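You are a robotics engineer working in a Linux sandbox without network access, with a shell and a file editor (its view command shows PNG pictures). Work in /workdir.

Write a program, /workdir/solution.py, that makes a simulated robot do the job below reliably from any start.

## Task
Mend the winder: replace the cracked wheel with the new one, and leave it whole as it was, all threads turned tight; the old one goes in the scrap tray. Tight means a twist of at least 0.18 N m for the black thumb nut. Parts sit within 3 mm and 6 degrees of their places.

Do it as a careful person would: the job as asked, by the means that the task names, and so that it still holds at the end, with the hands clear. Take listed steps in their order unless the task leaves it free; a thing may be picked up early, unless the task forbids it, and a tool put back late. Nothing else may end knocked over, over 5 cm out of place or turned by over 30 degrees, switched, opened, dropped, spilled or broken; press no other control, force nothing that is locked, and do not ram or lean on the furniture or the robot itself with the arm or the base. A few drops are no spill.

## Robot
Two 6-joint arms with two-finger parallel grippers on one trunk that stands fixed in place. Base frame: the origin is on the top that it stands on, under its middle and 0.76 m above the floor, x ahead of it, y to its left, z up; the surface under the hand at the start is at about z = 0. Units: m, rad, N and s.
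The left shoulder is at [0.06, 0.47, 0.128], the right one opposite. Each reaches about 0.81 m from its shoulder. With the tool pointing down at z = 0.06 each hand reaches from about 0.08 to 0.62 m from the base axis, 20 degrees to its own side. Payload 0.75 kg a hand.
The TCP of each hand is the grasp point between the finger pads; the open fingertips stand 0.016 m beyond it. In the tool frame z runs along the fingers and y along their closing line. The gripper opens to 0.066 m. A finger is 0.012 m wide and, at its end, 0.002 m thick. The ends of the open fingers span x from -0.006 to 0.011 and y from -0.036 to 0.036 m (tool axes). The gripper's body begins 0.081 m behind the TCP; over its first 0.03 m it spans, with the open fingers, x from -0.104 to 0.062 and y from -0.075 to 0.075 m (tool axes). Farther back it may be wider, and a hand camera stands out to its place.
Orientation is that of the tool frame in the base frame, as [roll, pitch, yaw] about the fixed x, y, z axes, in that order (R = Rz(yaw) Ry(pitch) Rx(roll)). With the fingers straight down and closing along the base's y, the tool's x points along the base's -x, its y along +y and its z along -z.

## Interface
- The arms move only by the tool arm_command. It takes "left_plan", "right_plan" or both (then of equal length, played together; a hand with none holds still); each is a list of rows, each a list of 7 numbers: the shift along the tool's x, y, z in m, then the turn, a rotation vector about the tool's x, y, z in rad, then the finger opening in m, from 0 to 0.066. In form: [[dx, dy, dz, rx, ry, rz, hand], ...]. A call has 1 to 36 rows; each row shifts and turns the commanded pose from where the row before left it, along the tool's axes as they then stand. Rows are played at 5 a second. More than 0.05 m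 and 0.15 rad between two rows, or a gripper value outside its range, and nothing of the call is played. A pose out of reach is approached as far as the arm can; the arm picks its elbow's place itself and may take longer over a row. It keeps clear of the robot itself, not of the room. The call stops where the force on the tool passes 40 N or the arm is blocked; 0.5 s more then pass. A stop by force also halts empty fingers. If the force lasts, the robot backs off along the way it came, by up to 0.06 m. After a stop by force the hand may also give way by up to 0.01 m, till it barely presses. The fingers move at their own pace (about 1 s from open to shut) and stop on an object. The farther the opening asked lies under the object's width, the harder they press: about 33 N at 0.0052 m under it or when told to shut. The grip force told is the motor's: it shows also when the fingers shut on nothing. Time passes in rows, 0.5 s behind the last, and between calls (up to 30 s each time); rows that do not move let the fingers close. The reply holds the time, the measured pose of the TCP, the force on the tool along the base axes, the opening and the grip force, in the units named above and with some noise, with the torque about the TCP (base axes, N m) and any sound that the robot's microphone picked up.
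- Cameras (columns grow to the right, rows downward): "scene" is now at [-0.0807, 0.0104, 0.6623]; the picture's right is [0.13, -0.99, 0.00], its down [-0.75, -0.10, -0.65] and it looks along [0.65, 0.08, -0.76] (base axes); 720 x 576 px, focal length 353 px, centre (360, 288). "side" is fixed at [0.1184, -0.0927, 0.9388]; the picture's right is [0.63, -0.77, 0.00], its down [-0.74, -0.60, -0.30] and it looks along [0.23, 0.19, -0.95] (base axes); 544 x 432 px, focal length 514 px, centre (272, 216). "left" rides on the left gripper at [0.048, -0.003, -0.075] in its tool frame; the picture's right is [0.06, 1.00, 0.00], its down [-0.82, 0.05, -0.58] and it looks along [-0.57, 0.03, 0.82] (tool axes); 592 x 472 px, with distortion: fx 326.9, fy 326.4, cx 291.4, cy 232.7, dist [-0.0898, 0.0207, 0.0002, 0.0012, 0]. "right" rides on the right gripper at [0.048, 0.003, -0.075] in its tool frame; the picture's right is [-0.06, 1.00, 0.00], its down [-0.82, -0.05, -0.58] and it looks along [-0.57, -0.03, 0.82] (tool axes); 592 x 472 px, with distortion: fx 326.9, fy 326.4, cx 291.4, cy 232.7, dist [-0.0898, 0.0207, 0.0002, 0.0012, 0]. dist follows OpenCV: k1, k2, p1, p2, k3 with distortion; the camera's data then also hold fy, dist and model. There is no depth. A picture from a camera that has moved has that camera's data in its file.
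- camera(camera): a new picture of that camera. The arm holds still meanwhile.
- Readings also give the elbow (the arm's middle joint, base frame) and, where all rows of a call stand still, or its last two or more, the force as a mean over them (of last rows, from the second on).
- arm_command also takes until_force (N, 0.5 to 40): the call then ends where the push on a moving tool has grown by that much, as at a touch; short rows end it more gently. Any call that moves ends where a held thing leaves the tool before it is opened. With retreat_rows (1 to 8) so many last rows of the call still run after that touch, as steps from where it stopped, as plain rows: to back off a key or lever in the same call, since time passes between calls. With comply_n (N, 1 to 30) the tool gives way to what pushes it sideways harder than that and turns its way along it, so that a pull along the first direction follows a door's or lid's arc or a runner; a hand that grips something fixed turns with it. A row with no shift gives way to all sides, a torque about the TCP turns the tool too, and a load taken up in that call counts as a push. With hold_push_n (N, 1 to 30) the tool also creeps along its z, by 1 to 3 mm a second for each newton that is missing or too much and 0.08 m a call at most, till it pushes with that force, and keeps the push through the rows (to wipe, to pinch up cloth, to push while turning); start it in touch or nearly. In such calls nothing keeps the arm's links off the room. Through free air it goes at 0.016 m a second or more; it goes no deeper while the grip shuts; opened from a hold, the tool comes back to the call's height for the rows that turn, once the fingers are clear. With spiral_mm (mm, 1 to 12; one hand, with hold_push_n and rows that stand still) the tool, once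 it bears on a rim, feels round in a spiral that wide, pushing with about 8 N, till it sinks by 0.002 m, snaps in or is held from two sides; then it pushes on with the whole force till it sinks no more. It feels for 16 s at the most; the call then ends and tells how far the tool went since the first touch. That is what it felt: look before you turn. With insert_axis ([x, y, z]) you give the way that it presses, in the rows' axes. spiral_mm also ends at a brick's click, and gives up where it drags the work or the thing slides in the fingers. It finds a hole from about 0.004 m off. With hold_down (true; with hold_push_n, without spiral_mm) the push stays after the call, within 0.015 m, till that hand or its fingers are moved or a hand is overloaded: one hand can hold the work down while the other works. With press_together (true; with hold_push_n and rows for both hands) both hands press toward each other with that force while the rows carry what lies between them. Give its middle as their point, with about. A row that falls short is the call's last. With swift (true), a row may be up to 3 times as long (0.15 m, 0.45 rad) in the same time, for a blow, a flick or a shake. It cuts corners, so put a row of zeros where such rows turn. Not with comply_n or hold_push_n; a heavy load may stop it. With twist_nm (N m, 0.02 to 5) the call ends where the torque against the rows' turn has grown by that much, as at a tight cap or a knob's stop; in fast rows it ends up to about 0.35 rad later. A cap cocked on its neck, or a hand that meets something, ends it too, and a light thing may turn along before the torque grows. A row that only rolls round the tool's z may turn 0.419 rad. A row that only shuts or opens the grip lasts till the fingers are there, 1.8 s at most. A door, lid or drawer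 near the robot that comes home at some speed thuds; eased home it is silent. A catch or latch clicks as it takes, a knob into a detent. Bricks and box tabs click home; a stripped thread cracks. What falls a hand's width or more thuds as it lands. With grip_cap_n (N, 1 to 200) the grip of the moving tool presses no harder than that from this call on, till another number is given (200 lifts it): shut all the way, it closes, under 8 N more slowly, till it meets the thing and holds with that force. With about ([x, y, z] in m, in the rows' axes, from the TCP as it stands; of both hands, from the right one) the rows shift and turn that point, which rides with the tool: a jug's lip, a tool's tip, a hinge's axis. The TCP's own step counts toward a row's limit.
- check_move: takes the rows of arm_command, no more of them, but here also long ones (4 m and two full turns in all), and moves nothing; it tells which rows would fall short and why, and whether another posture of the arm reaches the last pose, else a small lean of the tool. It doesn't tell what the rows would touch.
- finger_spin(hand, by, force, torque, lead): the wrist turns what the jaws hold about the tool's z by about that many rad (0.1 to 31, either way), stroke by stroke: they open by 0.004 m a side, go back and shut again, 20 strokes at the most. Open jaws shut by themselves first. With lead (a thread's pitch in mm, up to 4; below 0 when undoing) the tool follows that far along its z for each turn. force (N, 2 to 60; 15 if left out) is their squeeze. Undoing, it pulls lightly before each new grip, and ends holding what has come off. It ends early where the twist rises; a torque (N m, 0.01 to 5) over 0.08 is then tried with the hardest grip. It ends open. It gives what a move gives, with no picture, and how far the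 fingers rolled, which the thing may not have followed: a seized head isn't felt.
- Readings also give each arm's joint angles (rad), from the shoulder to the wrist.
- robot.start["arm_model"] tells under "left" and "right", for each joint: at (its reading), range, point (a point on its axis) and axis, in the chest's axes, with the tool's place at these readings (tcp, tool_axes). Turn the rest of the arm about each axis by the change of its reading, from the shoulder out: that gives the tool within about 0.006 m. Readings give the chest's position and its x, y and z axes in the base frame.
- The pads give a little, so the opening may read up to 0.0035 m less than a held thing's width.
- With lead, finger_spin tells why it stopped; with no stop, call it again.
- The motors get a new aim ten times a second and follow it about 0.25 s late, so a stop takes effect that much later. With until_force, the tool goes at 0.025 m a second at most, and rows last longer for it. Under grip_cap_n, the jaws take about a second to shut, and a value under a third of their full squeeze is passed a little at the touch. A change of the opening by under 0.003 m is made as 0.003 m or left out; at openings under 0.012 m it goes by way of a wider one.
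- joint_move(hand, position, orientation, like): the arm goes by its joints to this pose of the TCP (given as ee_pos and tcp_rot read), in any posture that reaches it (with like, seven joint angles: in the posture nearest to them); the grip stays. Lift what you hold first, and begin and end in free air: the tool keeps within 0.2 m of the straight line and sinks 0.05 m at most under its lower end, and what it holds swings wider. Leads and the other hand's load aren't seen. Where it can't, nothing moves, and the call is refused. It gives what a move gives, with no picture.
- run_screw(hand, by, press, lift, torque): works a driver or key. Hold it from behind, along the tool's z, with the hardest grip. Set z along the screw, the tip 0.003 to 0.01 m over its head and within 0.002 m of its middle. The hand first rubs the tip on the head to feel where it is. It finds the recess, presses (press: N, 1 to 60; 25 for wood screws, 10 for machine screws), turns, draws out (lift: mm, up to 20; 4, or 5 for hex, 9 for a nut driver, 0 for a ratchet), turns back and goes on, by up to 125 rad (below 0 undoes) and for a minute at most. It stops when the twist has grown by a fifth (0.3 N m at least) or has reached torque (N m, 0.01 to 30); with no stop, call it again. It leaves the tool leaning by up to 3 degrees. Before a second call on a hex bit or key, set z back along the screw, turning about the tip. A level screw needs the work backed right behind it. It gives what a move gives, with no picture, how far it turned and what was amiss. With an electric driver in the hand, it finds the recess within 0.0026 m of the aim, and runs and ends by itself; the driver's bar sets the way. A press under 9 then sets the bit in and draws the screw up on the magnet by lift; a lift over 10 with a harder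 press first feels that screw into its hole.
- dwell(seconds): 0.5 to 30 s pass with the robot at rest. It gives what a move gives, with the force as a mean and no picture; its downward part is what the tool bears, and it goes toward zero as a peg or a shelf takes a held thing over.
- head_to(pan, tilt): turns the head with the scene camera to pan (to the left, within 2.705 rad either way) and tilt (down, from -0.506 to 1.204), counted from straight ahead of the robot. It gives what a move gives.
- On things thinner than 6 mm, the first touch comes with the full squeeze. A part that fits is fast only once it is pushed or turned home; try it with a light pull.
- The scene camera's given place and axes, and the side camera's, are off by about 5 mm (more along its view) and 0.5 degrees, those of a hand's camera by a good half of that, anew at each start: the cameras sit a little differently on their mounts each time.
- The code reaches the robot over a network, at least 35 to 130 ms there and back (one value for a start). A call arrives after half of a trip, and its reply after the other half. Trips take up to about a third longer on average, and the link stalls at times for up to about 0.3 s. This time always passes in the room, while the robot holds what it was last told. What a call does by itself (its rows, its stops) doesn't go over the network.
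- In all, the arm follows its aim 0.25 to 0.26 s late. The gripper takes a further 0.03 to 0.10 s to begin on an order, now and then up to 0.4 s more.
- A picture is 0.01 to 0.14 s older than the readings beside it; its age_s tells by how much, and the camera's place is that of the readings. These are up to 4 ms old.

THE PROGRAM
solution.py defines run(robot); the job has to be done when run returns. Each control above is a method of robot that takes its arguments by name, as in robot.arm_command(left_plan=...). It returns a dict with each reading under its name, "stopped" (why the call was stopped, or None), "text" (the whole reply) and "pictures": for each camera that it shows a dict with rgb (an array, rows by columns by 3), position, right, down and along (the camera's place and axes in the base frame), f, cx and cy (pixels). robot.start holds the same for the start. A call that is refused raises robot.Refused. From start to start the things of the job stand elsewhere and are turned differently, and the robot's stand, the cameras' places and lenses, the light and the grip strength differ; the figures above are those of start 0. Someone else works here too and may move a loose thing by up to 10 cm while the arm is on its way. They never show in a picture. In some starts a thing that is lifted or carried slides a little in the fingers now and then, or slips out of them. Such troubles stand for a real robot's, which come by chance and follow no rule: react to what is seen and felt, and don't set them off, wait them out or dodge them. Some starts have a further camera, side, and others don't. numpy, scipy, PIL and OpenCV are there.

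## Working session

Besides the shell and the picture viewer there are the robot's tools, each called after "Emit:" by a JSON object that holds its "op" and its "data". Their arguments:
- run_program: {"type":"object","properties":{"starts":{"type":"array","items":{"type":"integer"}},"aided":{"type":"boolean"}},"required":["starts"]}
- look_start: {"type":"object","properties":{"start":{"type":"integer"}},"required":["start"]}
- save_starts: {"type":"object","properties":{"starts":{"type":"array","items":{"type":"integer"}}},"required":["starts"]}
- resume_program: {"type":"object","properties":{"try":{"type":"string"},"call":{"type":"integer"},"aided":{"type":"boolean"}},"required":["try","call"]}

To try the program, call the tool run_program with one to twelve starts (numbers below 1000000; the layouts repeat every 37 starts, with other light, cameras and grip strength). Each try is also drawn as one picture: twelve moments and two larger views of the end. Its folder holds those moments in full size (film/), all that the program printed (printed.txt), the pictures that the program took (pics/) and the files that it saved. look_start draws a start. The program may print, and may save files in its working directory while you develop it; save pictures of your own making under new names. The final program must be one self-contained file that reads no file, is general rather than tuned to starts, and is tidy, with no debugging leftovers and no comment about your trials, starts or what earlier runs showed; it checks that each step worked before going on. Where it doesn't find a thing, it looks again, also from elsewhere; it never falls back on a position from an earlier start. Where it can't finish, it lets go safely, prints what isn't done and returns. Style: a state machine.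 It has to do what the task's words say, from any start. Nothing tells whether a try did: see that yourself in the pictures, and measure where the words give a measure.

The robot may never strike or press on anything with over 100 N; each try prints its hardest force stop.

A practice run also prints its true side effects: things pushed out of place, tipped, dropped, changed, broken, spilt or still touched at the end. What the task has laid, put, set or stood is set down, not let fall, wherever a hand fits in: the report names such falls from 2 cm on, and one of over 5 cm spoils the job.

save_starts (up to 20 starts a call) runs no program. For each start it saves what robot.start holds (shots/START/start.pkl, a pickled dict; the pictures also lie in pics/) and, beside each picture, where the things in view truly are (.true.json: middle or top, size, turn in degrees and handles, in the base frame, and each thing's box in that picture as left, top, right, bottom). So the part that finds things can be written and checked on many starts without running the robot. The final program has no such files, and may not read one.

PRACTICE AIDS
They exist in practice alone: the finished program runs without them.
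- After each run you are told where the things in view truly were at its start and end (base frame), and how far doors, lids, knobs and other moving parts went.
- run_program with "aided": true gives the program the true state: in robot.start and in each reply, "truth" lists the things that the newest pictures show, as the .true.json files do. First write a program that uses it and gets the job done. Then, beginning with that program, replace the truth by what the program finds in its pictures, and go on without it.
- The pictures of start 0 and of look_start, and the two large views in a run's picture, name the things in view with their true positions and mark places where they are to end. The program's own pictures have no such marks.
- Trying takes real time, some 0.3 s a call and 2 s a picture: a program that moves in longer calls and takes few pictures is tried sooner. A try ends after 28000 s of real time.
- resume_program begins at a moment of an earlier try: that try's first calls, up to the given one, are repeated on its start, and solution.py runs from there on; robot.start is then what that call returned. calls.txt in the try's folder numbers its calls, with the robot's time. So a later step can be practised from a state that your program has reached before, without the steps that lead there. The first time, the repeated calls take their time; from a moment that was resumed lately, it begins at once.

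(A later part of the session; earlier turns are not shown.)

```bash
cd /workdir; wc -l src/*.py dev/tail1.py; cat src/e_job.py
```

```text
   69 src/a_geom.py
   81 src/b_model.py
  256 src/c_vision.py
  325 src/d_arm.py
  615 src/e_job.py
  120 dev/tail1.py
 1466 total


# ---------------------------------------------------------------- the job

CLEAR = 88.0        # height at which fingertips and carried parts pass over the winder
HOVER = 15.0        # height of the last stop over a grasp
EASY_SPAN = 510.0   # distances from the shoulder at which a hand works easily, and at all
FULL_SPAN = 552.0
SWEEP = 2.8         # the wrist rolls from -SWEEP to SWEEP in one stroke
PITCH = 1.0
TIGHT = 0.29        # N m as read: the 0.18 asked for, the wrist's friction and a margin
SETBACKS = 3


class Part:
    """A loose part: its seat in the winder, how it is gripped and where it is now."""

    def __init__(self, name, solids, seat=None, pin=0, width=0, opening=0, grip=0):
        self.name, self.solids, self.seat, self.pin = name, solids, seat, pin
        self.width, self.opening, self.grip = width, opening, grip
        self.round = not any(solids[0].half)
        self.place, self.seated, self.lost = seat, False, True
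        self.arm, self.held = None, self.hold()

    def hold(self, offset=2.0):
        """Its pose in the tool frame when it is gripped as intended."""
        return pose((offset, 0, TIP + self.grip)) @ DOWN

    def pose(self):
        return self.arm.tool() @ self.held if self.arm else self.place

    def tool_at(self, place):
        return place @ inv(self.held)

    def put(self, place, seated=False):
        self.place, self.seated, self.lost = place, seated, False
        self.arm, self.held = None, self.hold(0.0 if seated and self.solids is NUT else 2.0)


class Bench:
    """What is known of the work place, and the ways of looking at it."""

    def __init__(self, robot):
        self.robot = robot
        self.arms = [Arm(robot, side) for side in ('left', 'right')]
        self.active, self.board, self.bare = None, np.eye(4), None
        self.nuts = [Part(name, NUT, level(x, 0, 60), STUD_TOP, 25.6, 36, 5.5)
                     for name, x in (('far nut', STUD_X), ('near nut', -STUD_X))]
        self.bridge = Part('bridge', BRIDGE, level(0, 0, 52), STUD_TOP, 19.2, 28, 1.5)
        self.old = Part('cracked wheel', wheel('brown'), level(0, 0, 26), AXLE_TOP, 16.6, 28, 15)
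        self.new = Part('new wheel', wheel('red'), level(0, 0, 26), AXLE_TOP, 16.6, 28, 15)
        self.tray = Part('scrap tray', TRAY)
        self.parts = [*self.nuts, self.bridge, self.old, self.new, self.tray]
        for part in (*self.nuts, self.bridge, self.old):
            part.put(part.seat, seated=True)

    def carried(self, arm):
        return next((part for part in self.parts if part.arm is arm), None)

    def scenery(self, without=None):
        """All known solids, grouped by their poses."""
        return [(WINDER, np.eye(4)), (BOARD, self.board)] + [
            (part.solids, part.pose()) for part in self.parts if part is not without and not part.lost]

    def fit(self, view, eye, part, guess, doubt, reaches=(10, 5, 2.5, 2.5)):
        others = [(solids, inv(eye) @ place) for solids, place in self.scenery(part)]
        return Fit(view, lambda T: outline(view, part.solids, T, others, 3), inv(eye) @ guess, doubt, reaches)

    def winder_edges(self, view, T, spacing=4):
        return outline(view, WINDER, T, [(solids, T @ place) for solids, place in self.scenery()[1:]], spacing)

    # ---- the scene camera

    def overview(self):
        """A scene picture and its camera's pose in the winder's frame, or None without the winder."""
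        view = View(self.robot.camera(camera='scene')['pictures']['scene'])
        chart = Chart(view, view.place, (300, 0), 300, 26)
        for _, x, y, yaw in chart.matches(WINDER, np.arange(-36, 36) * math.pi / 36):
            fit = Fit(view, lambda T: self.winder_edges(view, T, 2), inv(view.place) @ level(x, y, 0, yaw),
                      spread([5, 5, 4], [0.01, 0.01, 0.05]), (6, 4, 2.5, 2))
            if fit.share > 0.6 and fit.count > 60:
                return view, inv(fit.pose)
        return None

    def chart_board(self, view, eye):
        """Find the board, and how far each of its cells is from its rim and from anything on it."""
        chart = Chart(view, eye, (0, 0), 380, BOARD_Z).balance(self.board)
        for _, x, y, yaw in chart.matches(BOARD, np.arange(-10, 11) * 0.025, least=0.1)[:1]:
            self.board = level(x, y, 0, yaw)
        bare = cv2.GaussianBlur(chart.likeness('beige', 1.4), (0, 0), 1) > 0.5
        bare |= chart.beside(BOARD[0], self.board) > -5
        margin = cv2.distanceTransform(bare.astype(np.uint8), cv2.DIST_L2, 5) * Chart.CELL
        self.bare = chart.xy, np.minimum(margin, -chart.beside(BOARD[0], self.board))

    def candidates(self, view, eye, part, centre, half):
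        """Places in the picture that look like the part and are not taken by another."""
        body = part.solids[0]
        chart = Chart(view, eye, centre, half, BOARD_Z + 0.75 * body.z[1]).balance(self.board)
        yaws = (0.0,) if part.round else np.arange(-18, 18) * math.pi / 36
        before = 0.0 if part.place is None else yaw_of(part.place)
        places = [level(x, y, BOARD_Z, before + wrap(yaw - before, math.pi))
                  for _, x, y, yaw in chart.matches(part.solids, yaws)]
        twins = [p.pose() for p in self.parts if p is not part and p.solids is part.solids and not p.lost]
        return [T for T in places if all(norm(T[:2, 3] - twin[:2, 3]) > 15 for twin in twins)]

    # ---- the hand cameras

    def look(self, arm):
        """Take a picture with the hand, and learn from its fingers, its load and the winder."""
        view = arm.picture()
        if arm.gap > 60:
            self.sight_fingers(arm, view)
        view.mask_fingers(inv(arm.lens()), arm.gap)
        if self.carried(arm):
            self.sight_load(arm, view, self.carried(arm))
        view.winder = self.sight_winder(arm, view)
        return view

    def sight_fingers(self, arm, view):
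        T, G, S = arm.expect(lambda errors: inv(arm.lens(errors)))
        S += spread([0.1] * 3, [0.001] * 3)
        fit = Fit(view, lambda T: finger_edges(view, T, arm.gap), T, S, (20, 8, 4, 2.5))
        if fit.share > 0.5:
            arm.learn((T, G, S), fit)

    def sight_load(self, arm, view, part):
        if arm.gap < part.width - 4:
            raise Trouble(f'the {part.name} has slipped from the fingers')
        firm, slid = (self.fit(view, arm.eye(), part, part.pose(), doubt, reaches) for doubt, reaches in (
            (spread([2, 0.3, 1.5], [0.005, 0.01, 0.005]), (10, 5, 2.5, 2.5)),
            (spread([5, 0.3, 4], [0.01, 0.12, 0.01]), (24, 12, 6, 2.5, 2.5))))
        fit = slid if slid.count > 1.15 * firm.count else firm
        if fit.share > 0.45:
            part.held = arm.lens() @ fit.pose
        return fit

    def sight_winder(self, arm, view):
        """Correct the arm by the winder's outline; returns how many points of it were found."""
        def attempt(wide):
            T, G, S = arm.expect(lambda errors: inv(arm.eye(errors)))
            start = best_shift(view, self.winder_edges(view, T, 8), 66) @ T if wide else T
            reaches = (12, 8, 4, 2.5) if wide else (8, 4, 2.5)
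            return (T, G, S), Fit(view, lambda T: self.winder_edges(view, T), T, S, reaches, start)

        expected, fit = attempt(wide=not arm.calibrated)
        in_view = len(self.winder_edges(view, expected[0]))
        if fit.share < 0.7 and in_view > 100:
            doubt = arm.doubt.copy()
            arm.doubt_winder(10)
            second = attempt(wide=True)
            if second[1].share > 0.7 and second[1].count > 1.2 * fit.count:
                expected, fit = second
            else:
                arm.doubt = doubt
        if fit.share > 0.55 and fit.count >= 30:
            arm.learn(expected, fit)
            return fit.count
        if in_view > 200:
            raise Trouble('the winder is not where it was')
        return 0

    def sight(self, arm, view, part, guess, rise=1.0):
        """Whether the picture shows the part standing near `guess`; if so, its place is set."""
        eye = arm.eye()
        fit = self.fit(view, eye, part, guess, spread([4, 4, rise], [0.004, 0.004, 0.001 if part.round else 0.1]),
                       (16, 8, 4, 2.5))
        if fit.share < 0.55 or fit.count < 20:
            return False
        found = eye @ fit.pose
        part.place, part.lost = level(*found[:3, 3], yaw_of(found)), False
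        return True

    def find(self, arm, part):
        """Look at a part that lies under the hand; returns how far it is from where it was thought."""
        view, before = self.look(arm), part.place
        if part.seated:
            return 0.0
        if not (self.sight(arm, view, part, before) or any(
                self.sight(arm, view, part, guess)
                for guess in self.candidates(view, arm.eye(), part, before[:2, 3], 140))):
            part.lost = True
            raise Trouble(f'the {part.name} is not where it was')
        return norm(part.place[:2, 3] - before[:2, 3])

    # ---- room to work

    def room(self, points, without=None):
        """How far each point lies beside the nearest known thing that stands higher."""
        return np.min([solid.distance(apply(inv(place), points))
                       for solids, place in self.scenery(without) for solid in solids], 0)

    def facing(self, arm, part, place):
        """`place`, turned as the part's symmetry allows to suit the wrist, the fingers and the camera."""
        fingers = finger_hull(part.opening)
        outward = math.atan2(place[1, 3], place[0, 3]) if norm(place[:2, 3]) > 20 else None

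        def cost(turn):
            tool = part.tool_at(place @ level(0, 0, 0, turn))
            roll = abs(arm.roll_for(tool))
            if not part.round:
                return 100 * (roll > SWEEP) + turn
            view = 0.2 * roll if outward is None else abs(wrap(yaw_of(tool) - outward))
            return 100 * (roll > SWEEP) + view - min(self.room(apply(tool, fingers), part).min(), 8)

        turns = np.arange(16) * math.pi / 8 - yaw_of(place) if part.round else (0, math.pi)
        return place @ level(0, 0, 0, min(turns, key=cost))

    def free_place(self, part, arms):
        """A place on the bare board near the winder, within reach of all `arms`."""
        cells, margin = self.bare
        body = part.solids[0]
        room = self.room(np.dstack([cells, np.full(margin.shape, BOARD_Z + 1)]), part)
        slack = np.minimum(2 * (margin - body.r + 6), room - body.r - (4 if part.round else 14))
        span, widest = (np.max([norm(cells - arm.shoulder(), axis=2) for arm in group], 0)
                        for group in (arms, self.arms))
        # What both arms reach is kept free for passing things on, and the far rim for the hand's width.
        far = (cells - self.board[:2, 3]) @ arms[0].from_base(np.eye(4))[:2, 0]
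        toll = 150 * (widest < FULL_SPAN + 25) + 3 * np.maximum(span - EASY_SPAN, 0) + 4 * np.maximum(far - 55, 0)
        toll = np.where(span < FULL_SPAN, toll, np.inf)
        options = []
        for way in [(0, 0)] if part.round else [(0, 1), (1, 0)]:
            shifts = [np.multiply(way, round(k * body.half[0] / Chart.CELL)) for k in np.linspace(-1, 1, 7)]
            least = np.min([np.roll(slack, shift, (0, 1)) for shift in shifts], 0)
            cost = norm(cells, axis=2) + np.max([np.roll(toll, shift, (0, 1)) for shift in shifts], 0)
            cost = np.where(least >= 0, cost - 6 * np.minimum(least, 22), np.inf)
            cell = np.unravel_index(cost.argmin(), cost.shape)
            options.append((cost[cell], *cells[cell], -way[1] * math.pi / 2))
        cost, x, y, yaw = min(options)
        if np.isinf(cost):
            raise Trouble(f'there is no room for the {part.name}')
        return level(x, y, BOARD_Z, yaw)

    def in_tray(self, part):
        if part.lost or part.arm:
            return False
        x, y, z = apply(inv(self.tray.place), part.place[:3, 3])
        return abs(x) < 42 and abs(y) < 37 and z < 15


class Hands(Bench):
    """The ways of handling the parts."""

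    def hand_for(self, *places):
        """The arm that reaches all these places best, ready for work."""
        def cost(arm):
            span = max(arm.span(place) for place in places)
            return max(span, FULL_SPAN + 10), arm is not self.active, span
        return self.engage(min(self.arms, key=cost))

    def engage(self, arm):
        if self.active not in (None, arm):
            self.rest(self.active)
        self.active = arm
        if not arm.calibrated:
            self.calibrate(arm)
        return arm

    def calibrate(self, arm):
        """Look at the winder from three sides, to learn the arm's errors and friction."""
        if not self.carried(arm):
            arm.opening = 66
        toward = arm.shoulder() / norm(arm.shoulder())
        first = yaw_of(arm.tool())
        seen = 0
        for z, span, turn in ((170, 510, 0), (140, 520, 1.5), (125, 540, 0)):
            x, y = toward * max(0, norm(arm.shoulder()) - span)
            goal = level(x, y, z, first) @ DOWN
            arm.move(goal @ level(0, 0, 0, -turn * arm.chain.roll_sense * np.sign(arm.roll_for(goal))))
            seen += self.look(arm).winder > 100
        if seen < 2:
            raise Trouble(f'the {arm.side} hand does not see the winder')
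        arm.calibrated = True

    def rise(self, arm, clear=CLEAR):
        """Go straight up till the fingertips and their load are at the height `clear`."""
        part = self.carried(arm)
        low = min(arm.height(), part.pose()[2, 3]) if part else arm.height()
        if low < clear - 5:
            arm.move(raised(arm.tool(), clear - low), step=5, free=low > 70 or not part)

    def travel(self, arm, goal, clear=CLEAR):
        """Go over the tool pose `goal`, clear of the winder."""
        self.rise(arm, clear)
        part = self.carried(arm)
        low = apply(goal, part.held[:3, 3] if part else TIPS)[2]
        arm.move(raised(goal, clear - low))

    def rest(self, arm):
        self.rise(arm)
        arm.move(arm.from_base(level(220, math.copysign(360, arm.chain.points[0, 1]), 220) @ DOWN))
        self.active = None

    def approach(self, arm, part):
        """Bring the open fingers round the part."""
        self.rise(arm)
        arm.opening = part.opening
        for _ in range(5):
            part.place = self.facing(arm, part, part.place)
            self.travel(arm, part.tool_at(part.place))
            if self.find(arm, part) > 12:
                continue
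            arm.reach(raised(part.tool_at(part.place), HOVER + 2), within=3)
            if self.find(arm, part) > 5:
                continue
            arm.line_up(part.tool_at(part.place), TIPS, HOVER)
            self.find(arm, part)
            if norm(arm.miss(part.tool_at(part.place), TIPS)) < 2.5:
                z = part.place[2, 3] + part.grip
                if arm.sink(TIPS, z) > z + 2.2 and arm.sink(TIPS, z) > z + 2.8:
                    raise Trouble(f'the fingers do not get down round the {part.name}')
                return
        raise Trouble(f'the hand does not get over the {part.name}')

    def close(self, arm, part, cap=200):
        arm.grip(0, cap)
        if abs(arm.gap - part.width) > 2.8:
            raise Trouble(f'the fingers did not close on the {part.name}')

    def carry_off(self, arm, part):
        """Lift the part that the fingers have closed on."""
        held = inv(arm.tool()) @ level(*part.place[:3, 3], yaw_of(arm.tool()))
        held[1, 3] = 0
        part.arm, part.held, part.seated = arm, held, False
        arm.doubt_winder(0.5)
        self.rise(arm)
        self.look(arm)

    def take(self, arm, part):
        self.approach(arm, part)
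        self.close(arm, part)
        self.carry_off(arm, part)

    def fetch(self, part, target):
        """Take the part in a hand that reaches `target`, passing it over the board if need be."""
        if min(max(arm.span(part.place), arm.span(target)) for arm in self.arms) > FULL_SPAN:
            giver, taker = (min(self.arms, key=lambda arm: arm.span(T)) for T in (part.place, target))
            if giver is not taker and taker.span(part.place) > FULL_SPAN:
                self.take(self.engage(giver), part)
                self.park(part, self.arms)
        self.take(self.hand_for(part.place, target), part)

    def let_go(self, part, seated=False):
        arm, T = part.arm, part.pose()
        arm.play(arm.rows_bearing())
        part.put(level(*T[:3, 3], yaw_of(T)), seated)
        arm.grip(part.opening)

    def set_down(self, part, place):
        """Lower the part, which hangs over `place`, till it stands; let go and see it standing."""
        arm, z = part.arm, place[2, 3]
        arm.reach(raised(part.tool_at(place), 12), within=3, tries=2, step=10)
        self.look(arm)
        for _ in range(4):
            reached = arm.sink(part.held[:3, 3], z, press=6)
            if reached > z + 4:
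                raise Trouble(f'something is in the way of the {part.name}')
            if reached > z - 3:
                break
            z = reached
        self.let_go(part)
        arm.move(raised(arm.tool(), 28), step=5)
        self.find(arm, part)

    def park(self, part, arms=()):
        arm = part.arm
        place = self.facing(arm, part, self.free_place(part, arms or [arm]))
        self.travel(arm, part.tool_at(place))
        self.set_down(part, place)

    def slip_on(self, part):
        """Bring the carried part onto its pin or pins."""
        arm = part.arm
        entry = self.facing(arm, part, level(*part.seat[:2, 3], part.pin))
        self.travel(arm, part.tool_at(entry))
        for _ in range(4):
            self.look(arm)
            arm.reach(raised(part.tool_at(entry), 9), within=3, step=8)
            self.look(arm)
            foot = part.held[:3, 3]
            arm.line_up(part.tool_at(entry), foot, 6)
            z = arm.sink(foot, part.pin, press=6)
            for radius in (3, 4, 5, 6, 7):
                if z > part.pin - 2.5:
                    z = arm.rub(foot, entry[:3, 3], radius)
            arm.doubt_winder(0.5)
            if z <= part.pin - 2.5:
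                return entry
            self.rise(arm)
        raise Trouble(f'the {part.name} does not go onto its place')

    def slide_home(self, part):
        """Put the carried wheel or bridge on its seat, let go and see it lying there."""
        arm, entry = part.arm, self.slip_on(part)
        foot, seat = part.held[:3, 3], part.seat[2, 3]
        arm.move(raised(part.tool_at(entry), seat - part.pin), step=2.5, free=False)
        z = arm.sink(foot, seat, press=4)
        for radius in (3, 5, 7):
            if z > seat + 2:
                arm.sink(foot, seat, press=8)
                z = arm.rub(foot, entry[:3, 3], radius)
        if z > seat + 2:
            raise Trouble(f'the {part.name} does not slide home')
        self.let_go(part, seated=True)
        self.rise(arm)
        self.check_seat(arm, part)

    def check_seat(self, arm, part):
        """See from up to three sides whether the part lies on its seat."""
        for turn in (0, 1.2, -2.4):
            if turn:
                arm.move(arm.tool() @ level(0, 0, 0, turn))
            if self.sight(arm, self.look(arm), part, part.seat, rise=3):
                off = part.place[:3, 3] - part.seat[:3, 3]
                if norm(off[:2]) < 2.5 and abs(off[2]) < 2.2:
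                    part.place = part.seat
                    return
        part.put(part.place)
        raise Trouble(f'the {part.name} does not lie on its seat')

    def wind_back(self, arm, nut, to):
        """Open the fingers round the nut on its stud and roll them to the start of a stroke."""
        arm.grip(34)
        goal = nut.tool_at(level(*nut.place[:3, 3], yaw_of(arm.tool())))
        q = arm.joints_for(goal)
        q[ROLL] = arm.q[ROLL]
        for _ in range(4):
            miss = apply(goal, TIPS) - apply(arm.tool(), TIPS)
            if norm(miss[:2]) < 2.5 and -2.5 < miss[2] < 2:
                break
            arm.follow([(arm.q + q) / 2, q])
        if arm.height() < self.bridge.seat[2, 3] + 10:
            raise Trouble('the fingers hang too low to turn the nut')
        arm.play(arm.rows_to(q + arm.friction[0]) + arm.rows_rolling(to - arm.roll()))

    def unscrew(self, arm, nut):
        """Turn the nut stroke by stroke under a light pull, till it follows that pull."""
        self.approach(arm, nut)
        for _ in range(14):
            self.wind_back(arm, nut, SWEEP)
            self.close(arm, nut)
            before = arm.height()
            arm.play(arm.rows_bearing(-arm.friction[1, SHOULDER] - 0.012)
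                     + arm.rows_rolling(-SWEEP - arm.roll()) + arm.rows_still(2))
            rise = arm.height() - before
            if rise > 3.5:
                nut.place = raised(nut.place, rise)
                return self.carry_off(arm, nut)
            arm.play(arm.rows_bearing())
            nut.place = raised(nut.seat, min(nut.place[2, 3] - nut.seat[2, 3] + PITCH * SWEEP / math.pi, 6))
        raise Trouble(f'the {nut.name} does not come off')

    def twist(self, arm):
        return arm.reply[arm.side + '_ft_torque'][2]

    def screw_down(self, arm, nut):
        """Run the nut down in a grip that slips before harm is done, then tighten it in small steps."""
        for _ in range(16):
            self.wind_back(arm, nut, -SWEEP)
            self.close(arm, nut, cap=7)
            rows = arm.rows_bearing(arm.friction[1, SHOULDER]) + arm.rows_rolling(SWEEP - arm.roll())
            arm.read(self.robot.arm_command(**{arm.side + '_plan': rows}, twist_nm=0.09))
            stopped = arm.reply['stopped']
            if stopped:
                arm.lose_aim()
            turned = (arm.roll() + SWEEP) / (2 * math.pi)
            nut.place = raised(nut.seat, max(nut.place[2, 3] - nut.seat[2, 3] - PITCH * turned, 0))
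            if (stopped or self.twist(arm) > 0.15) and self.tighten(arm, nut):
                return
            arm.play(arm.rows_bearing())
        raise Trouble(f'the {nut.name} does not come tight')

    def tighten(self, arm, nut):
        self.close(arm, nut)
        twists = []
        while arm.roll() < SWEEP + 0.1 and (len(twists) < 10 or twists[-1] > 0.1):
            arm.play(arm.rows_rolling(0.04))
            twists.append(self.twist(arm))
            if len(twists) > 1 and min(twists[-2:]) >= TIGHT:
                print(f'The {nut.name} is tight: {twists[-1]:.2f} N m as read.')
                arm.play(arm.rows_rolling(-0.02))
                return True
        return False


class Job(Hands):
    """The state machine. Each state does what is still to do of its step and names the next state."""

    def __init__(self, robot):
        super().__init__(robot)
        self.interrupted, self.tight = 'undo_nuts', []

    def run(self, state='survey'):
        setbacks = 0
        while state != 'done':
            try:
                state = getattr(self, state)()
            except (Trouble, self.robot.Refused) as trouble:
                print(f'Setback in {state}: {trouble}.')
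                setbacks += 1
                if state not in ('survey', 'recover'):
                    self.interrupted = state
                state = 'recover' if setbacks <= SETBACKS else 'give_up'

    def survey(self):
        """Find the winder, the bare board and whatever is missing."""
        for arm in sorted(self.arms, key=lambda arm: arm is not self.active):
            self.rest(arm)
        found = self.overview()
        for pan, tilt in ((0, 0.95), (0.5, 0.9), (-0.5, 0.9), (0, 0.7)):
            if found is None:
                self.robot.head_to(pan=pan, tilt=tilt)
                found = self.overview()
        if found is None:
            raise Trouble('the winder is not to be seen')
        view, eye = found
        for arm in self.arms:
            arm.assume_winder(view.place @ inv(eye))
        self.chart_board(view, eye)
        for part in self.parts:
            if part.lost:
                for place in self.candidates(view, eye, part, (0, 0), 400)[:1]:
                    part.put(place)
        for part in self.parts:
            if part.arm:
                self.engage(part.arm)
                self.park(part)
        for part in self.parts:
            if part.lost:
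                raise Trouble(f'the {part.name} is not to be seen')
        return self.interrupted

    def undo_nuts(self):
        for nut in self.nuts:
            if nut.seated:
                self.unscrew(self.hand_for(*(n.seat for n in self.nuts), self.tray.place), nut)
                self.park(nut)
        return 'lift_bridge'

    def lift_bridge(self):
        if self.bridge.seated:
            self.take(self.hand_for(self.bridge.seat), self.bridge)
            self.park(self.bridge)
        return 'scrap_wheel'

    def scrap_wheel(self):
        if self.in_tray(self.old):
            return 'fit_wheel'
        self.fetch(self.old, self.tray.place)
        arm = self.old.arm
        for _ in range(4):
            place = self.facing(arm, self.old, raised(self.tray.place, 4))
            self.travel(arm, self.old.tool_at(place))
            if self.find(arm, self.tray) < 10:
                self.set_down(self.old, place)
                return 'scrap_wheel'
        raise Trouble('the scrap tray does not stay in place')

    def fit_wheel(self):
        if not self.new.seated:
            self.fetch(self.new, self.new.seat)
            self.slide_home(self.new)
        return 'fit_bridge'

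    def fit_bridge(self):
        if not self.bridge.seated:
            self.fetch(self.bridge, self.bridge.seat)
            self.slide_home(self.bridge)
        return 'screw_nuts'

    def screw_nuts(self):
        for nut in self.nuts:
            if nut in self.tight:
                continue
            if nut.seated:
                arm = self.hand_for(nut.seat)
                self.approach(arm, nut)
            else:
                self.fetch(nut, nut.seat)
                arm = nut.arm
                self.slip_on(nut)
                arm.sink(nut.held[:3, 3], nut.seat[2, 3] + 6, press=2)
                self.let_go(nut, seated=True)
                nut.place = raised(nut.seat, 6)
            self.screw_down(arm, nut)
            arm.grip(nut.opening)
            self.rise(arm)
            self.check_seat(arm, nut)
            self.tight.append(nut)
        return 'withdraw'

    def withdraw(self):
        self.rest(self.active)
        print('The winder is mended and the cracked wheel lies in the scrap tray.')
        return 'done'

    def recover(self):
        """Free the hands from whatever they touch; the survey then sorts things out."""
        for arm in self.arms:
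            part = self.carried(arm)
            if part:
                arm.play(arm.rows_bearing() + arm.rows_still(3))
                if arm.gap < part.width - 4:
                    part.put(part.pose())
                    part.lost = True
            elif arm.opening < 28:
                arm.grip(max(arm.gap + 9, 28))
        return 'survey'

    def give_up(self):
        print('Giving up.')
        return 'done'


def run(robot):
    Job(robot).run()
```

```bash
cd /workdir; cat src/d_arm.py; cat dev/tail1.py dev/mk1.sh
```

```text
# ---------------------------------------------------------------- arms

JOINTS = [0, 1, 3, 4, 5, 6]
SHOULDER, ELBOW, WRIST, ROLL = 1, 2, [3, 4], 5
# This bend only draws the wrist toward the shoulder. A stretched arm holds it loosely.
BEND = np.array([0, -0.47, 1, 0, -0.53, 0])


class Chain:
    """An arm's kinematics as its motors read them, in the base frame."""

    def __init__(self, start, side):
        model = start['arm_model'][side]
        chest = np.array(start['chest position']) * 1000
        self.rest = np.array(model['at'])[JOINTS]
        self.limits = np.array(model['range'])[JOINTS]
        self.points = np.array(model['point'])[JOINTS] * 1000 + chest
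        self.axes = np.array(model['axis'])[JOINTS]
        self.axes /= norm(self.axes, axis=1, keepdims=True)
        self.tool = pose(np.array(model['tcp']) * 1000 + chest)
        self.tool[:3, :3] = nearest_rotation(model['tool_axes'])
        self.roll_sense = float(np.sign(self.axes[ROLL] @ self.tool[:3, 2]))

    def forward(self, q):
        """The tool's pose and its Jacobian."""
        T, points, axes = np.eye(4), [], []
        for point, axis, angle in zip(self.points, self.axes, q - self.rest):
            points.append(apply(T, point))
            axes.append(T[:3, :3] @ axis)
            joint = pose(turn=axis * angle)
            joint[:3, 3] = point - joint[:3, :3] @ point
            T = T @ joint
        T = T @ self.tool
        return T, np.vstack([np.cross(axes, T[:3, 3] - points).T, np.array(axes).T])

    def inverse(self, goal, q):
        q = np.array(q, float)
        scale = np.array([1, 1, 1, 200, 200, 200.0])
        for _ in range(40):
            T, J = self.forward(q)
            miss = np.r_[goal[:3, 3] - T[:3, 3], turn_of(goal @ inv(T))] * scale
            if norm(miss) < 0.005:
                return q
            J = J * scale[:, None]
            step = np.linalg.solve(J.T @ J + 4 * np.eye(6), J.T @ miss)
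            q += step * min(1, 0.3 / np.abs(step).max())
        raise Trouble('a pose is out of reach')


class Arm:
    """An arm that learns where its tool truly is and how its joints stick.

    `errors` holds the joints' zero offsets, the camera's offset on its mount, the winder's place
    in the base frame and a remainder that is only valid near the present posture.
    """
    OFFSETS, MOUNT, WINDER, LOCAL = slice(0, 6), slice(6, 12), slice(12, 16), slice(16, 22)
    LOCAL_DOUBT = spread([0.5] * 3, [0.002] * 3)

    def __init__(self, robot, side):
        self.robot, self.side, self.chain = robot, side, Chain(robot.start, side)
        self.errors = np.zeros(22)
        self.doubt = spread([0.02, 0.015, 0.02, 0.05, 0.05, 0.05], [3] * 3, [0.005] * 3,
                            [0] * 4, np.sqrt(np.diag(self.LOCAL_DOUBT)))
        self.q, self.calibrated = None, False
        self.read(robot.start)
        self.aim, self.command = self.q.copy(), self.chain.forward(self.q)[0]
        self.opening = self.gap
        self.mount = inv(self.chain.forward(self.q)[0]) @ View(robot.start['pictures'][side]).place
        self.friction = np.array([[0, -13, 4, 2, -2, 0], [2, 20, 5, 2, 2, 3]]) * 1e-3
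        self.friction_doubt = spread([0.005] * 6, [0.003] * 6)

    # ---- where the tool is

    def read(self, reply):
        self.reply = reply
        self.gap = reply[self.side + '_finger_gap'] * 1000
        q = np.array(reply[self.side + '_joint angles'])[JOINTS]
        T, J = self.chain.forward(q)
        turn = Rotation.from_euler('xyz', reply[self.side + '_tcp_rot']) * Rotation.from_matrix(T[:3, :3]).inv()
        miss = np.r_[np.array(reply[self.side + '_ee_pos']) * 1000 - T[:3, 3], turn.as_rotvec()]
        weight = 1 / np.array([0.12] * 3 + [0.001] * 3)
        q += np.linalg.lstsq(np.vstack([J * weight[:, None], np.eye(6) / 0.0005]),
                             np.r_[miss * weight, np.zeros(6)], rcond=None)[0]
        if self.q is not None:
            travel = np.abs(q - self.q) @ [1, 1, 0.5, 0.5, 0.5, 0.1]
            self.forget(math.exp(-0.05 - travel / 0.3))
        self.q = q

    def forget(self, keep):
        self.errors[self.LOCAL] *= keep
        self.doubt[self.LOCAL] *= keep
        self.doubt[:, self.LOCAL] *= keep
        self.doubt[self.LOCAL, self.LOCAL] += (1 - keep ** 2) * self.LOCAL_DOUBT

    def assume_winder(self, place):
        self.errors[self.WINDER] = *place[:2, 3], 0, yaw_of(place)
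        self.doubt[self.WINDER], self.doubt[:, self.WINDER] = 0, 0
        self.doubt[self.WINDER, self.WINDER] = spread([10, 10, 2, 0.03])
        self.calibrated = False

    def doubt_winder(self, by):
        self.doubt[self.WINDER, self.WINDER] += spread([by, by, 0, by / 100])

    def from_base(self, T):
        return inv(level(*self.errors[self.WINDER])) @ T

    def shoulder(self):
        return self.from_base(pose(self.chain.points[SHOULDER]))[:2, 3]

    def span(self, place):
        return norm(place[:2, 3] - self.shoulder())

    def roll_for(self, goal):
        """About where the wrist's roll stands at an upright tool pose."""
        def twist(T):
            x, y = T[:2, 3] - self.shoulder()
            return math.atan2(y, x) - yaw_of(T)
        return wrap(self.q[ROLL] + self.chain.roll_sense * (twist(goal) - twist(self.tool())))

    def tool(self, q=None, errors=None):
        e = self.errors if errors is None else errors
        T = self.chain.forward((self.q if q is None else q) + e[self.OFFSETS])[0]
        T[:3, :3] = pose(turn=e[self.LOCAL][3:])[:3, :3] @ T[:3, :3]
        T[:3, 3] += e[self.LOCAL][:3]
        return inv(level(*e[self.WINDER])) @ T

    def height(self, point=TIPS):
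        return apply(self.tool(), point)[2]

    def lens(self, errors=None):
        """The camera's pose in the tool frame."""
        e = (self.errors if errors is None else errors)[self.MOUNT]
        return self.mount @ pose(e[:3], e[3:])

    def eye(self, errors=None):
        return self.tool(errors=errors) @ self.lens(errors)

    def joints_for(self, goal, near=None):
        e = self.errors
        T = level(*e[self.WINDER]) @ goal
        T[:3, :3] = pose(turn=-e[self.LOCAL][3:])[:3, :3] @ T[:3, :3]
        T[:3, 3] -= e[self.LOCAL][:3]
        return self.chain.inverse(T, (self.q if near is None else near) + e[self.OFFSETS]) - e[self.OFFSETS]

    def expect(self, model):
        """The pose that `model` makes of the errors, its Jacobian and its covariance."""
        T = model(self.errors)
        G = np.stack([log(inv(T) @ model(self.errors + 1e-4 * axis)) / 1e-4 for axis in np.eye(22)], 1)
        return T, G, G @ self.doubt @ G.T

    def learn(self, expected, fit):
        T, G, S = expected
        gain = self.doubt @ G.T @ inv(S)
        self.errors = self.errors + gain @ log(inv(T) @ fit.pose)
        self.doubt = self.doubt - gain @ (S - fit.doubt) @ gain.T
        self.doubt = (self.doubt + self.doubt.T) / 2

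    def picture(self):
        return View(self.robot.camera(camera=self.side)['pictures'][self.side])

    # ---- moving

    def rows_to(self, aim):
        """Rows that take the command straight to the joints `aim`."""
        step = log(inv(self.command) @ self.chain.forward(aim)[0])
        n = max(1, math.ceil(norm(step[:3]) / 25), math.ceil(norm(step[3:]) / 0.14))
        self.aim = np.array(aim)
        return [self.row(step[:3] / n @ pose(turn=step[3:] * k / n)[:3, :3], step[3:] / n) for k in range(n)]

    def rows_rolling(self, by):
        """Rows that roll the tool clockwise, as seen from above."""
        n = max(1, math.ceil(abs(by) / 0.41))
        self.aim[ROLL] += self.chain.roll_sense * by
        return [self.row(turn=(0, 0, by / n)) for _ in range(n)]

    def roll(self):
        return self.chain.roll_sense * self.aim[ROLL]

    def row(self, shift=(0, 0, 0), turn=(0, 0, 0)):
        self.command = self.command @ pose(shift, turn)
        return [*(float(v) / 1000 for v in shift), *map(float, turn), self.opening / 1000]

    def rows_still(self, count=1, opening=None):
        if opening is not None:
            self.opening = opening
        return [self.row()] * count

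    def play(self, rows, **options):
        for k in range(0, len(rows), 36):
            self.read(self.robot.arm_command(**{self.side + '_plan': rows[k:k + 36]}, **options))
            if self.reply['stopped']:
                self.lose_aim()
                raise Trouble(f"the {self.side} arm was stopped: {self.reply['stopped']}")

    def lose_aim(self):
        """After a call that moved the command in its own way."""
        self.aim, self.command = self.q.copy(), self.chain.forward(self.q)[0]
        self.friction_doubt += spread([0.005] * 6, [0] * 6)

    def follow(self, path, free=True, relax=True, **options):
        """Lead the joints along `path`, each ahead by its friction; in free air, learn that friction."""
        sag, drag = self.friction
        rows, way, before, start = [], np.zeros(6), self.q, self.q
        for q in path:
            now = np.where(np.abs(q - before) > 3e-4, np.sign(q - before), 0)
            start = np.where(now * way < 0, before, start)
            way, before = np.where(now, now, way), np.where(now, q, before)
            rows += self.rows_to(q + sag + way * drag)
        lead = self.aim.copy()
        rows += self.rows_still(2)
        self.play(rows + (self.rows_to(path[-1] + sag) if relax else []), **options)
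        travel = np.minimum(0.3, np.abs(path[-1] - start))
        self.friction_doubt += spread(0.0005 + 0.005 * travel, [0.0004] * 6)
        if free:
            H = np.c_[np.eye(6), np.diag(way)]
            surprise = lead - self.q - H @ self.friction.ravel()
            slid = (way != 0) & (((self.q - start) * way > 0.002) | (surprise * way > 0))
            noise = spread(np.where(slid, 0.0018, 0.02)) + np.outer(BEND, BEND) * 0.015 ** 2
            gain = self.friction_doubt @ H.T @ inv(H @ self.friction_doubt @ H.T + noise)
            self.friction = self.friction + (gain @ surprise).reshape(2, 6)
            self.friction[1] = np.maximum(self.friction[1], 0.0005)
            self.friction_doubt -= gain @ H @ self.friction_doubt

    def line(self, goal, step=20.0):
        """Joint positions along the straight line to `goal`, rolling the way the wrist can."""
        T = self.tool()
        turn = wrap(yaw_of(goal) - yaw_of(T))
        straight = self.roll_for(pose(goal[:3, 3] - T[:3, 3]) @ T)
        straight = self.q[ROLL] + wrap(straight - self.q[ROLL])
        if abs(straight - self.chain.roll_sense * turn) > self.chain.limits[ROLL, 1] - 0.1:
            turn -= math.copysign(2 * math.pi, turn)
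        lean = turn_of(inv(level(0, 0, 0, turn) @ T) @ goal)
        shift = goal[:3, 3] - T[:3, 3]
        n = max(1, math.ceil(norm(shift) / step), math.ceil((abs(turn) + norm(lean)) / 0.12))
        path = [self.q]
        for k in np.arange(1, n + 1) / n:
            between = level(0, 0, 0, k * turn) @ T @ pose(turn=k * lean)
            between[:3, 3] = T[:3, 3] + k * shift
            path.append(self.joints_for(between, path[-1]))
        return path[1:]

    def move(self, goal, step=20.0, free=True, **options):
        self.follow(self.line(goal, step), free, **options)

    def reach(self, goal, within=2.0, tries=4, step=20.0):
        for _ in range(tries):
            self.move(goal, step)
            if norm(self.tool()[:3, 3] - goal[:3, 3]) < within:
                return

    def grip(self, opening, cap=200):
        self.play(self.rows_still(3, opening), grip_cap_n=cap)

    def rows_bearing(self, load=0.0):
        """Rows after which the arm only carries itself, or with `load` leans down on its shoulder."""
        aim = self.q + self.friction[0]
        aim[SHOULDER] += load
        return self.rows_to(aim)

    def swing(self, point, z):
        """The joints after the shoulder alone has brought `point` of the tool to the height z."""
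        q, nudge = self.q.copy(), np.eye(6)[SHOULDER] * 1e-3
        for _ in range(4):
            now = apply(self.tool(q), point)[2]
            q += nudge * (z - now) / (apply(self.tool(q + nudge), point)[2] - now)
        return q

    def miss(self, goal, point):
        """How far beside its place in `goal` the shoulder alone would bring `point` of the tool."""
        target = apply(goal, point)
        return (target - apply(self.tool(self.swing(point, target[2])), point))[:2]

    def wrist_for(self, point, shift):
        """The change of the two wrist joints that moves `point` of the tool sideways by `shift`."""
        here = apply(self.tool(), point)
        J = np.stack([apply(self.tool(self.q + np.eye(6)[j] * 1e-3), point) - here for j in WRIST], 1)
        change = np.zeros(6)
        change[WRIST] = np.linalg.lstsq(J[:2] / 1e-3, shift, rcond=None)[0]
        return change

    def line_up(self, goal, point, height, within=1.0):
        """Stop `height` over `goal`, so that the shoulder alone takes `point` of the tool onto it.

        Sticking joints cannot make small steps, so a joint that is off is drawn back and sent anew.
        """
        z = apply(goal, point)[2]
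        wanted = self.joints_for(goal)
        nudge = np.eye(6)[SHOULDER] * 1e-3
        wanted += nudge * height / (apply(self.tool(wanted + nudge), point)[2] - z)
        if np.abs(wanted - self.q).max() > 0.04:
            self.move(self.tool(wanted), step=10)
        for k in range(14):
            miss = self.miss(goal, point)
            off = wanted - self.q
            if abs(off[ELBOW]) < 0.04:
                off -= off[ELBOW] * BEND
            coarse = np.abs(off) > [0.005, 1, 0.001, 0.018, 0.02, 0.008]
            coarse[SHOULDER] = not -3 < self.height(point) - z - height < 6
            if not coarse.any():
                if norm(miss) < within * (1 + k / 14):
                    return
                off = self.wrist_for(point, miss)
                coarse = np.abs(off) > 0.35 * np.abs(off).max()
            end = self.q + off * coarse
            run_up = np.where(coarse & (np.abs(off) < 0.012), end - 0.016 * np.sign(off), (self.q + end) / 2)
            self.follow([run_up, run_up, (run_up + end) / 2, end])

    def sink(self, point, z, press=0.0):
        """Lower `point` of the tool to z with the shoulder alone; `press` aims that much lower."""
        end = self.swing(point, z - press)
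        n = max(2, math.ceil(abs(end[SHOULDER] - self.q[SHOULDER]) / 0.006))
        self.follow([self.q + (end - self.q) * k / n for k in range(1, n + 1)], free=not press, relax=not press)
        return self.height(point)

    def rub(self, point, target, radius):
        """Keep pressing and rub `point` of the tool round in circles that drift toward `target`."""
        miss = (target - apply(self.tool(), point))[:2]
        middle = self.aim.copy()
        middle[WRIST] = (self.q + self.friction[0] + self.wrist_for(point, np.clip(1.5 * miss, -4, 4)))[WRIST]
        rows = []
        for angle in np.arange(16) * math.pi / 4:
            rows += self.rows_to(middle + self.wrist_for(point, radius * np.array([np.cos(angle), np.sin(angle)])))
        self.play(rows + self.rows_to(middle) + self.rows_still())
        return self.height(point)


import pickle, io, base64
np.set_printoptions(precision=1, suppress=True, linewidth=200)
CP = None
TR = []
class Rec:
    def __init__(s, robot): s.r=robot; s.start=robot.start; s.Refused=robot.Refused; s.log=[]; s.n0=0; s.t=0; s.depth=0
    def __getattr__(s, n):
        def f(**k):
            try: r=getattr(s.r,n)(**k)
            except s.Refused as e:
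                s.log.append((n,k,str(e))); note('REFUSED',n,e); raise
            s.t=r.get('t',s.t)
            s.log.append((n,k,{**r,'pictures':{c:{**p,'rgb':cv2.imencode('.png',p['rgb'])[1] if not isinstance(s.r,Replay) else None} for c,p in r.get('pictures',{}).items()}}))
            extra=[l for l in r['text'].split('\n') if n!='camera' and not l.startswith(('left_','right_','chest','head','t:'))]
            if r['stopped'] or extra: note('!!',n,r['stopped'],extra)
            return r
        return f
    def n(s): return s.n0+len(s.log)
    def dump(s,name,obj):
        class P(pickle.Pickler):
            def persistent_id(p,o):
                if o is s: return 'ROBOT'
                if isinstance(o,type) and globals().get(o.__name__) is o and o.__module__==Rec.__module__: return o.__name__
                if isinstance(o,list):
                    for k in ('NUT','BRIDGE','TRAY','WINDER','BOARD'):
                        if globals().get(k) is o: return k
                return None
        if not isinstance(s.r,Replay):
            with open(f'cp_{s.n():03d}_{name}.pkl','wb') as f: P(f).dump((s.n(),name,obj))
    def load(s,data):
        class U(pickle.Unpickler):
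            def persistent_load(u,k): return s if k=='ROBOT' else globals()[k]
        s.n0,name,obj=U(io.BytesIO(base64.b64decode(data))).load(); return name,obj
class Replay:
    class Refused(Exception): pass
    class End(BaseException): pass
    def __init__(s,path): s.start,s.log,s.cp=pickle.load(open(path,'rb')); s.i=0
    def __getattr__(s,n):
        def f(**k):
            if s.i>=len(s.log) or s.log[s.i][0]!=n: raise Replay.End()
            r=s.log[s.i][2]; s.i+=1
            if isinstance(r,str): raise s.Refused(r)
            return {**r,'pictures':{c:{**p,'rgb':cv2.imdecode(p['rgb'],1)} for c,p in r['pictures'].items()}}
        return f
def note(*a):
    TR.append(f'{R.n():4d} {R.t:5.0f} '+' '*R.depth+' '.join(str(x) for x in a))
def show(x):
    if isinstance(x,Part): return x.name
    if isinstance(x,Arm): return x.side
    if isinstance(x,np.ndarray) and x.shape==(4,4): return f'{x[:3,3]}/{yaw_of(x):.2f}'
    if isinstance(x,float): return f'{x:.2f}'
    if isinstance(x,(View,list,tuple,np.ndarray)): return ''
    return str(x)
def traced(cls,name,after=None,before=True):
    f=getattr(cls,name)
    def g(self,*a,**k):
        n0=R.n()
        if before: note(name,*map(show,a)); R.depth+=1
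        try: r=f(self,*a,**k)
        except Trouble as e:
            if not getattr(e,'told',0): note('TROUBLE in',name,e); e.told=1
            raise
        finally: R.depth-=before
        if after:
            t=after(self,r,R.n()-n0,*a)
            if t: note(name+':',t)
        return r
    setattr(cls,name,g)
def where(a): 
    T=a.tool(); return f'tip {apply(T,TIPS)} yaw {yaw_of(T):.2f} tilt {math.degrees(tilt_of(T)):.1f} gap {a.gap:.1f}'
LAST=[]
_fit=Fit.__init__
def fit_init(self,*a,**k): _fit(self,*a,**k); LAST.append(self)
Fit.__init__=fit_init
def fits():
    t=' '.join(f'{f.share:.2f}/{f.count}' for f in LAST); LAST.clear(); return t
_look=Bench.look
VIEWS={}
def look(self,arm):
    LAST.clear(); before=arm.tool()
    try: v=_look(self,arm)
    except Trouble: note('look failed',fits()); raise
    p=self.carried(arm)
    note('look',fits(),'jump',arm.tool()[:3,3]-before[:3,3],where(arm),*([] if not p else ['held',p.held[:3,3]-p.hold()[:3,3],np.degrees(turn_of(p.held@DOWN))]))
    if isinstance(R.r,Replay): v.eye=arm.eye(); v.scenery=self.scenery(); VIEWS[R.n()]=v
    return v
Bench.look=look
traced(Bench,'sight',lambda s,r,n,arm,v,p,g,*a:f'{p.name} {r} {fits()} {show(p.place)} from {show(g)}',False)
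traced(Bench,'candidates',lambda s,r,n,v,e,p,*a:f'{p.name} {[show(x) for x in r]}',False)
traced(Bench,'overview',lambda s,r,n:fits()+' '+(show(r[0].place@inv(r[1])) if r else 'none'),False)
traced(Bench,'free_place',lambda s,r,n,*a:show(r),False)
for m in HAND_METHODS if 'HAND_METHODS' in globals() else ('calibrate','rest','approach','carry_off','set_down','slip_on','slide_home','check_seat','unscrew','screw_down','let_go','hunt','upright'):
    if hasattr(Hands,m): traced(Hands,m)
traced(Hands,'close',lambda s,r,n,arm,*a:where(arm)+f' roll {arm.roll():.2f} M {s.twist(arm)}',False)
traced(Hands,'tighten',lambda s,r,n,arm,*a:f'{r} '+str([l[2][arm.side+"_ft_torque"][2] for l in R.log[-n:]]),False)
traced(Arm,'line_up',lambda s,r,n,g,p,h,*a:f'{n} calls miss {s.miss(g,p)} h {s.height(p)-apply(g,p)[2]:.1f}',False)
traced(Arm,'sink',lambda s,r,n,p,z,*a:f'to {z:.1f} at {apply(s.tool(),p)}',False)
traced(Arm,'rub',lambda s,r,n,p,t,rad:f'{rad} at {apply(s.tool(),p)}',False)
def state(name):
    f=getattr(Job,name)
    def g(self):
        R.dump(name,self); note('=====',name); return f(self)
    setattr(Job,name,g)
for m in ('survey','undo_nuts','lift_bridge','scrap_wheel','fit_wheel','fit_bridge','screw_nuts','inspect','withdraw','recover','give_up'):
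    if hasattr(Job,m): state(m)
_run=run
def run(robot):
    global R
    R=Rec(robot)
    try:
        cp=robot.cp if isinstance(robot,Replay) else CP
        if cp:
            name,job=R.load(cp); job.run(name)
        else: _run(R)
    finally:
        if not isinstance(robot,Replay):
            open('trace.txt','w').write('\n'.join(TR)+'\n')
            pickle.dump((robot.start,R.log,CP),open('log.pkl','wb'))
#!/bin/bash
# mk1.sh [checkpoint.pkl] [extra.py]: traced build
cd /workdir
cat src/[a-z]_*.py dev/tail1.py > solution.py
[ -n "$1" ] && echo "CP='$(base64 -w0 $1)'" >> solution.py
[ -n "$2" ] && cat $2 >> solution.py
python3 -c "exec(open('/workdir/solution.py').read())" && echo built
```

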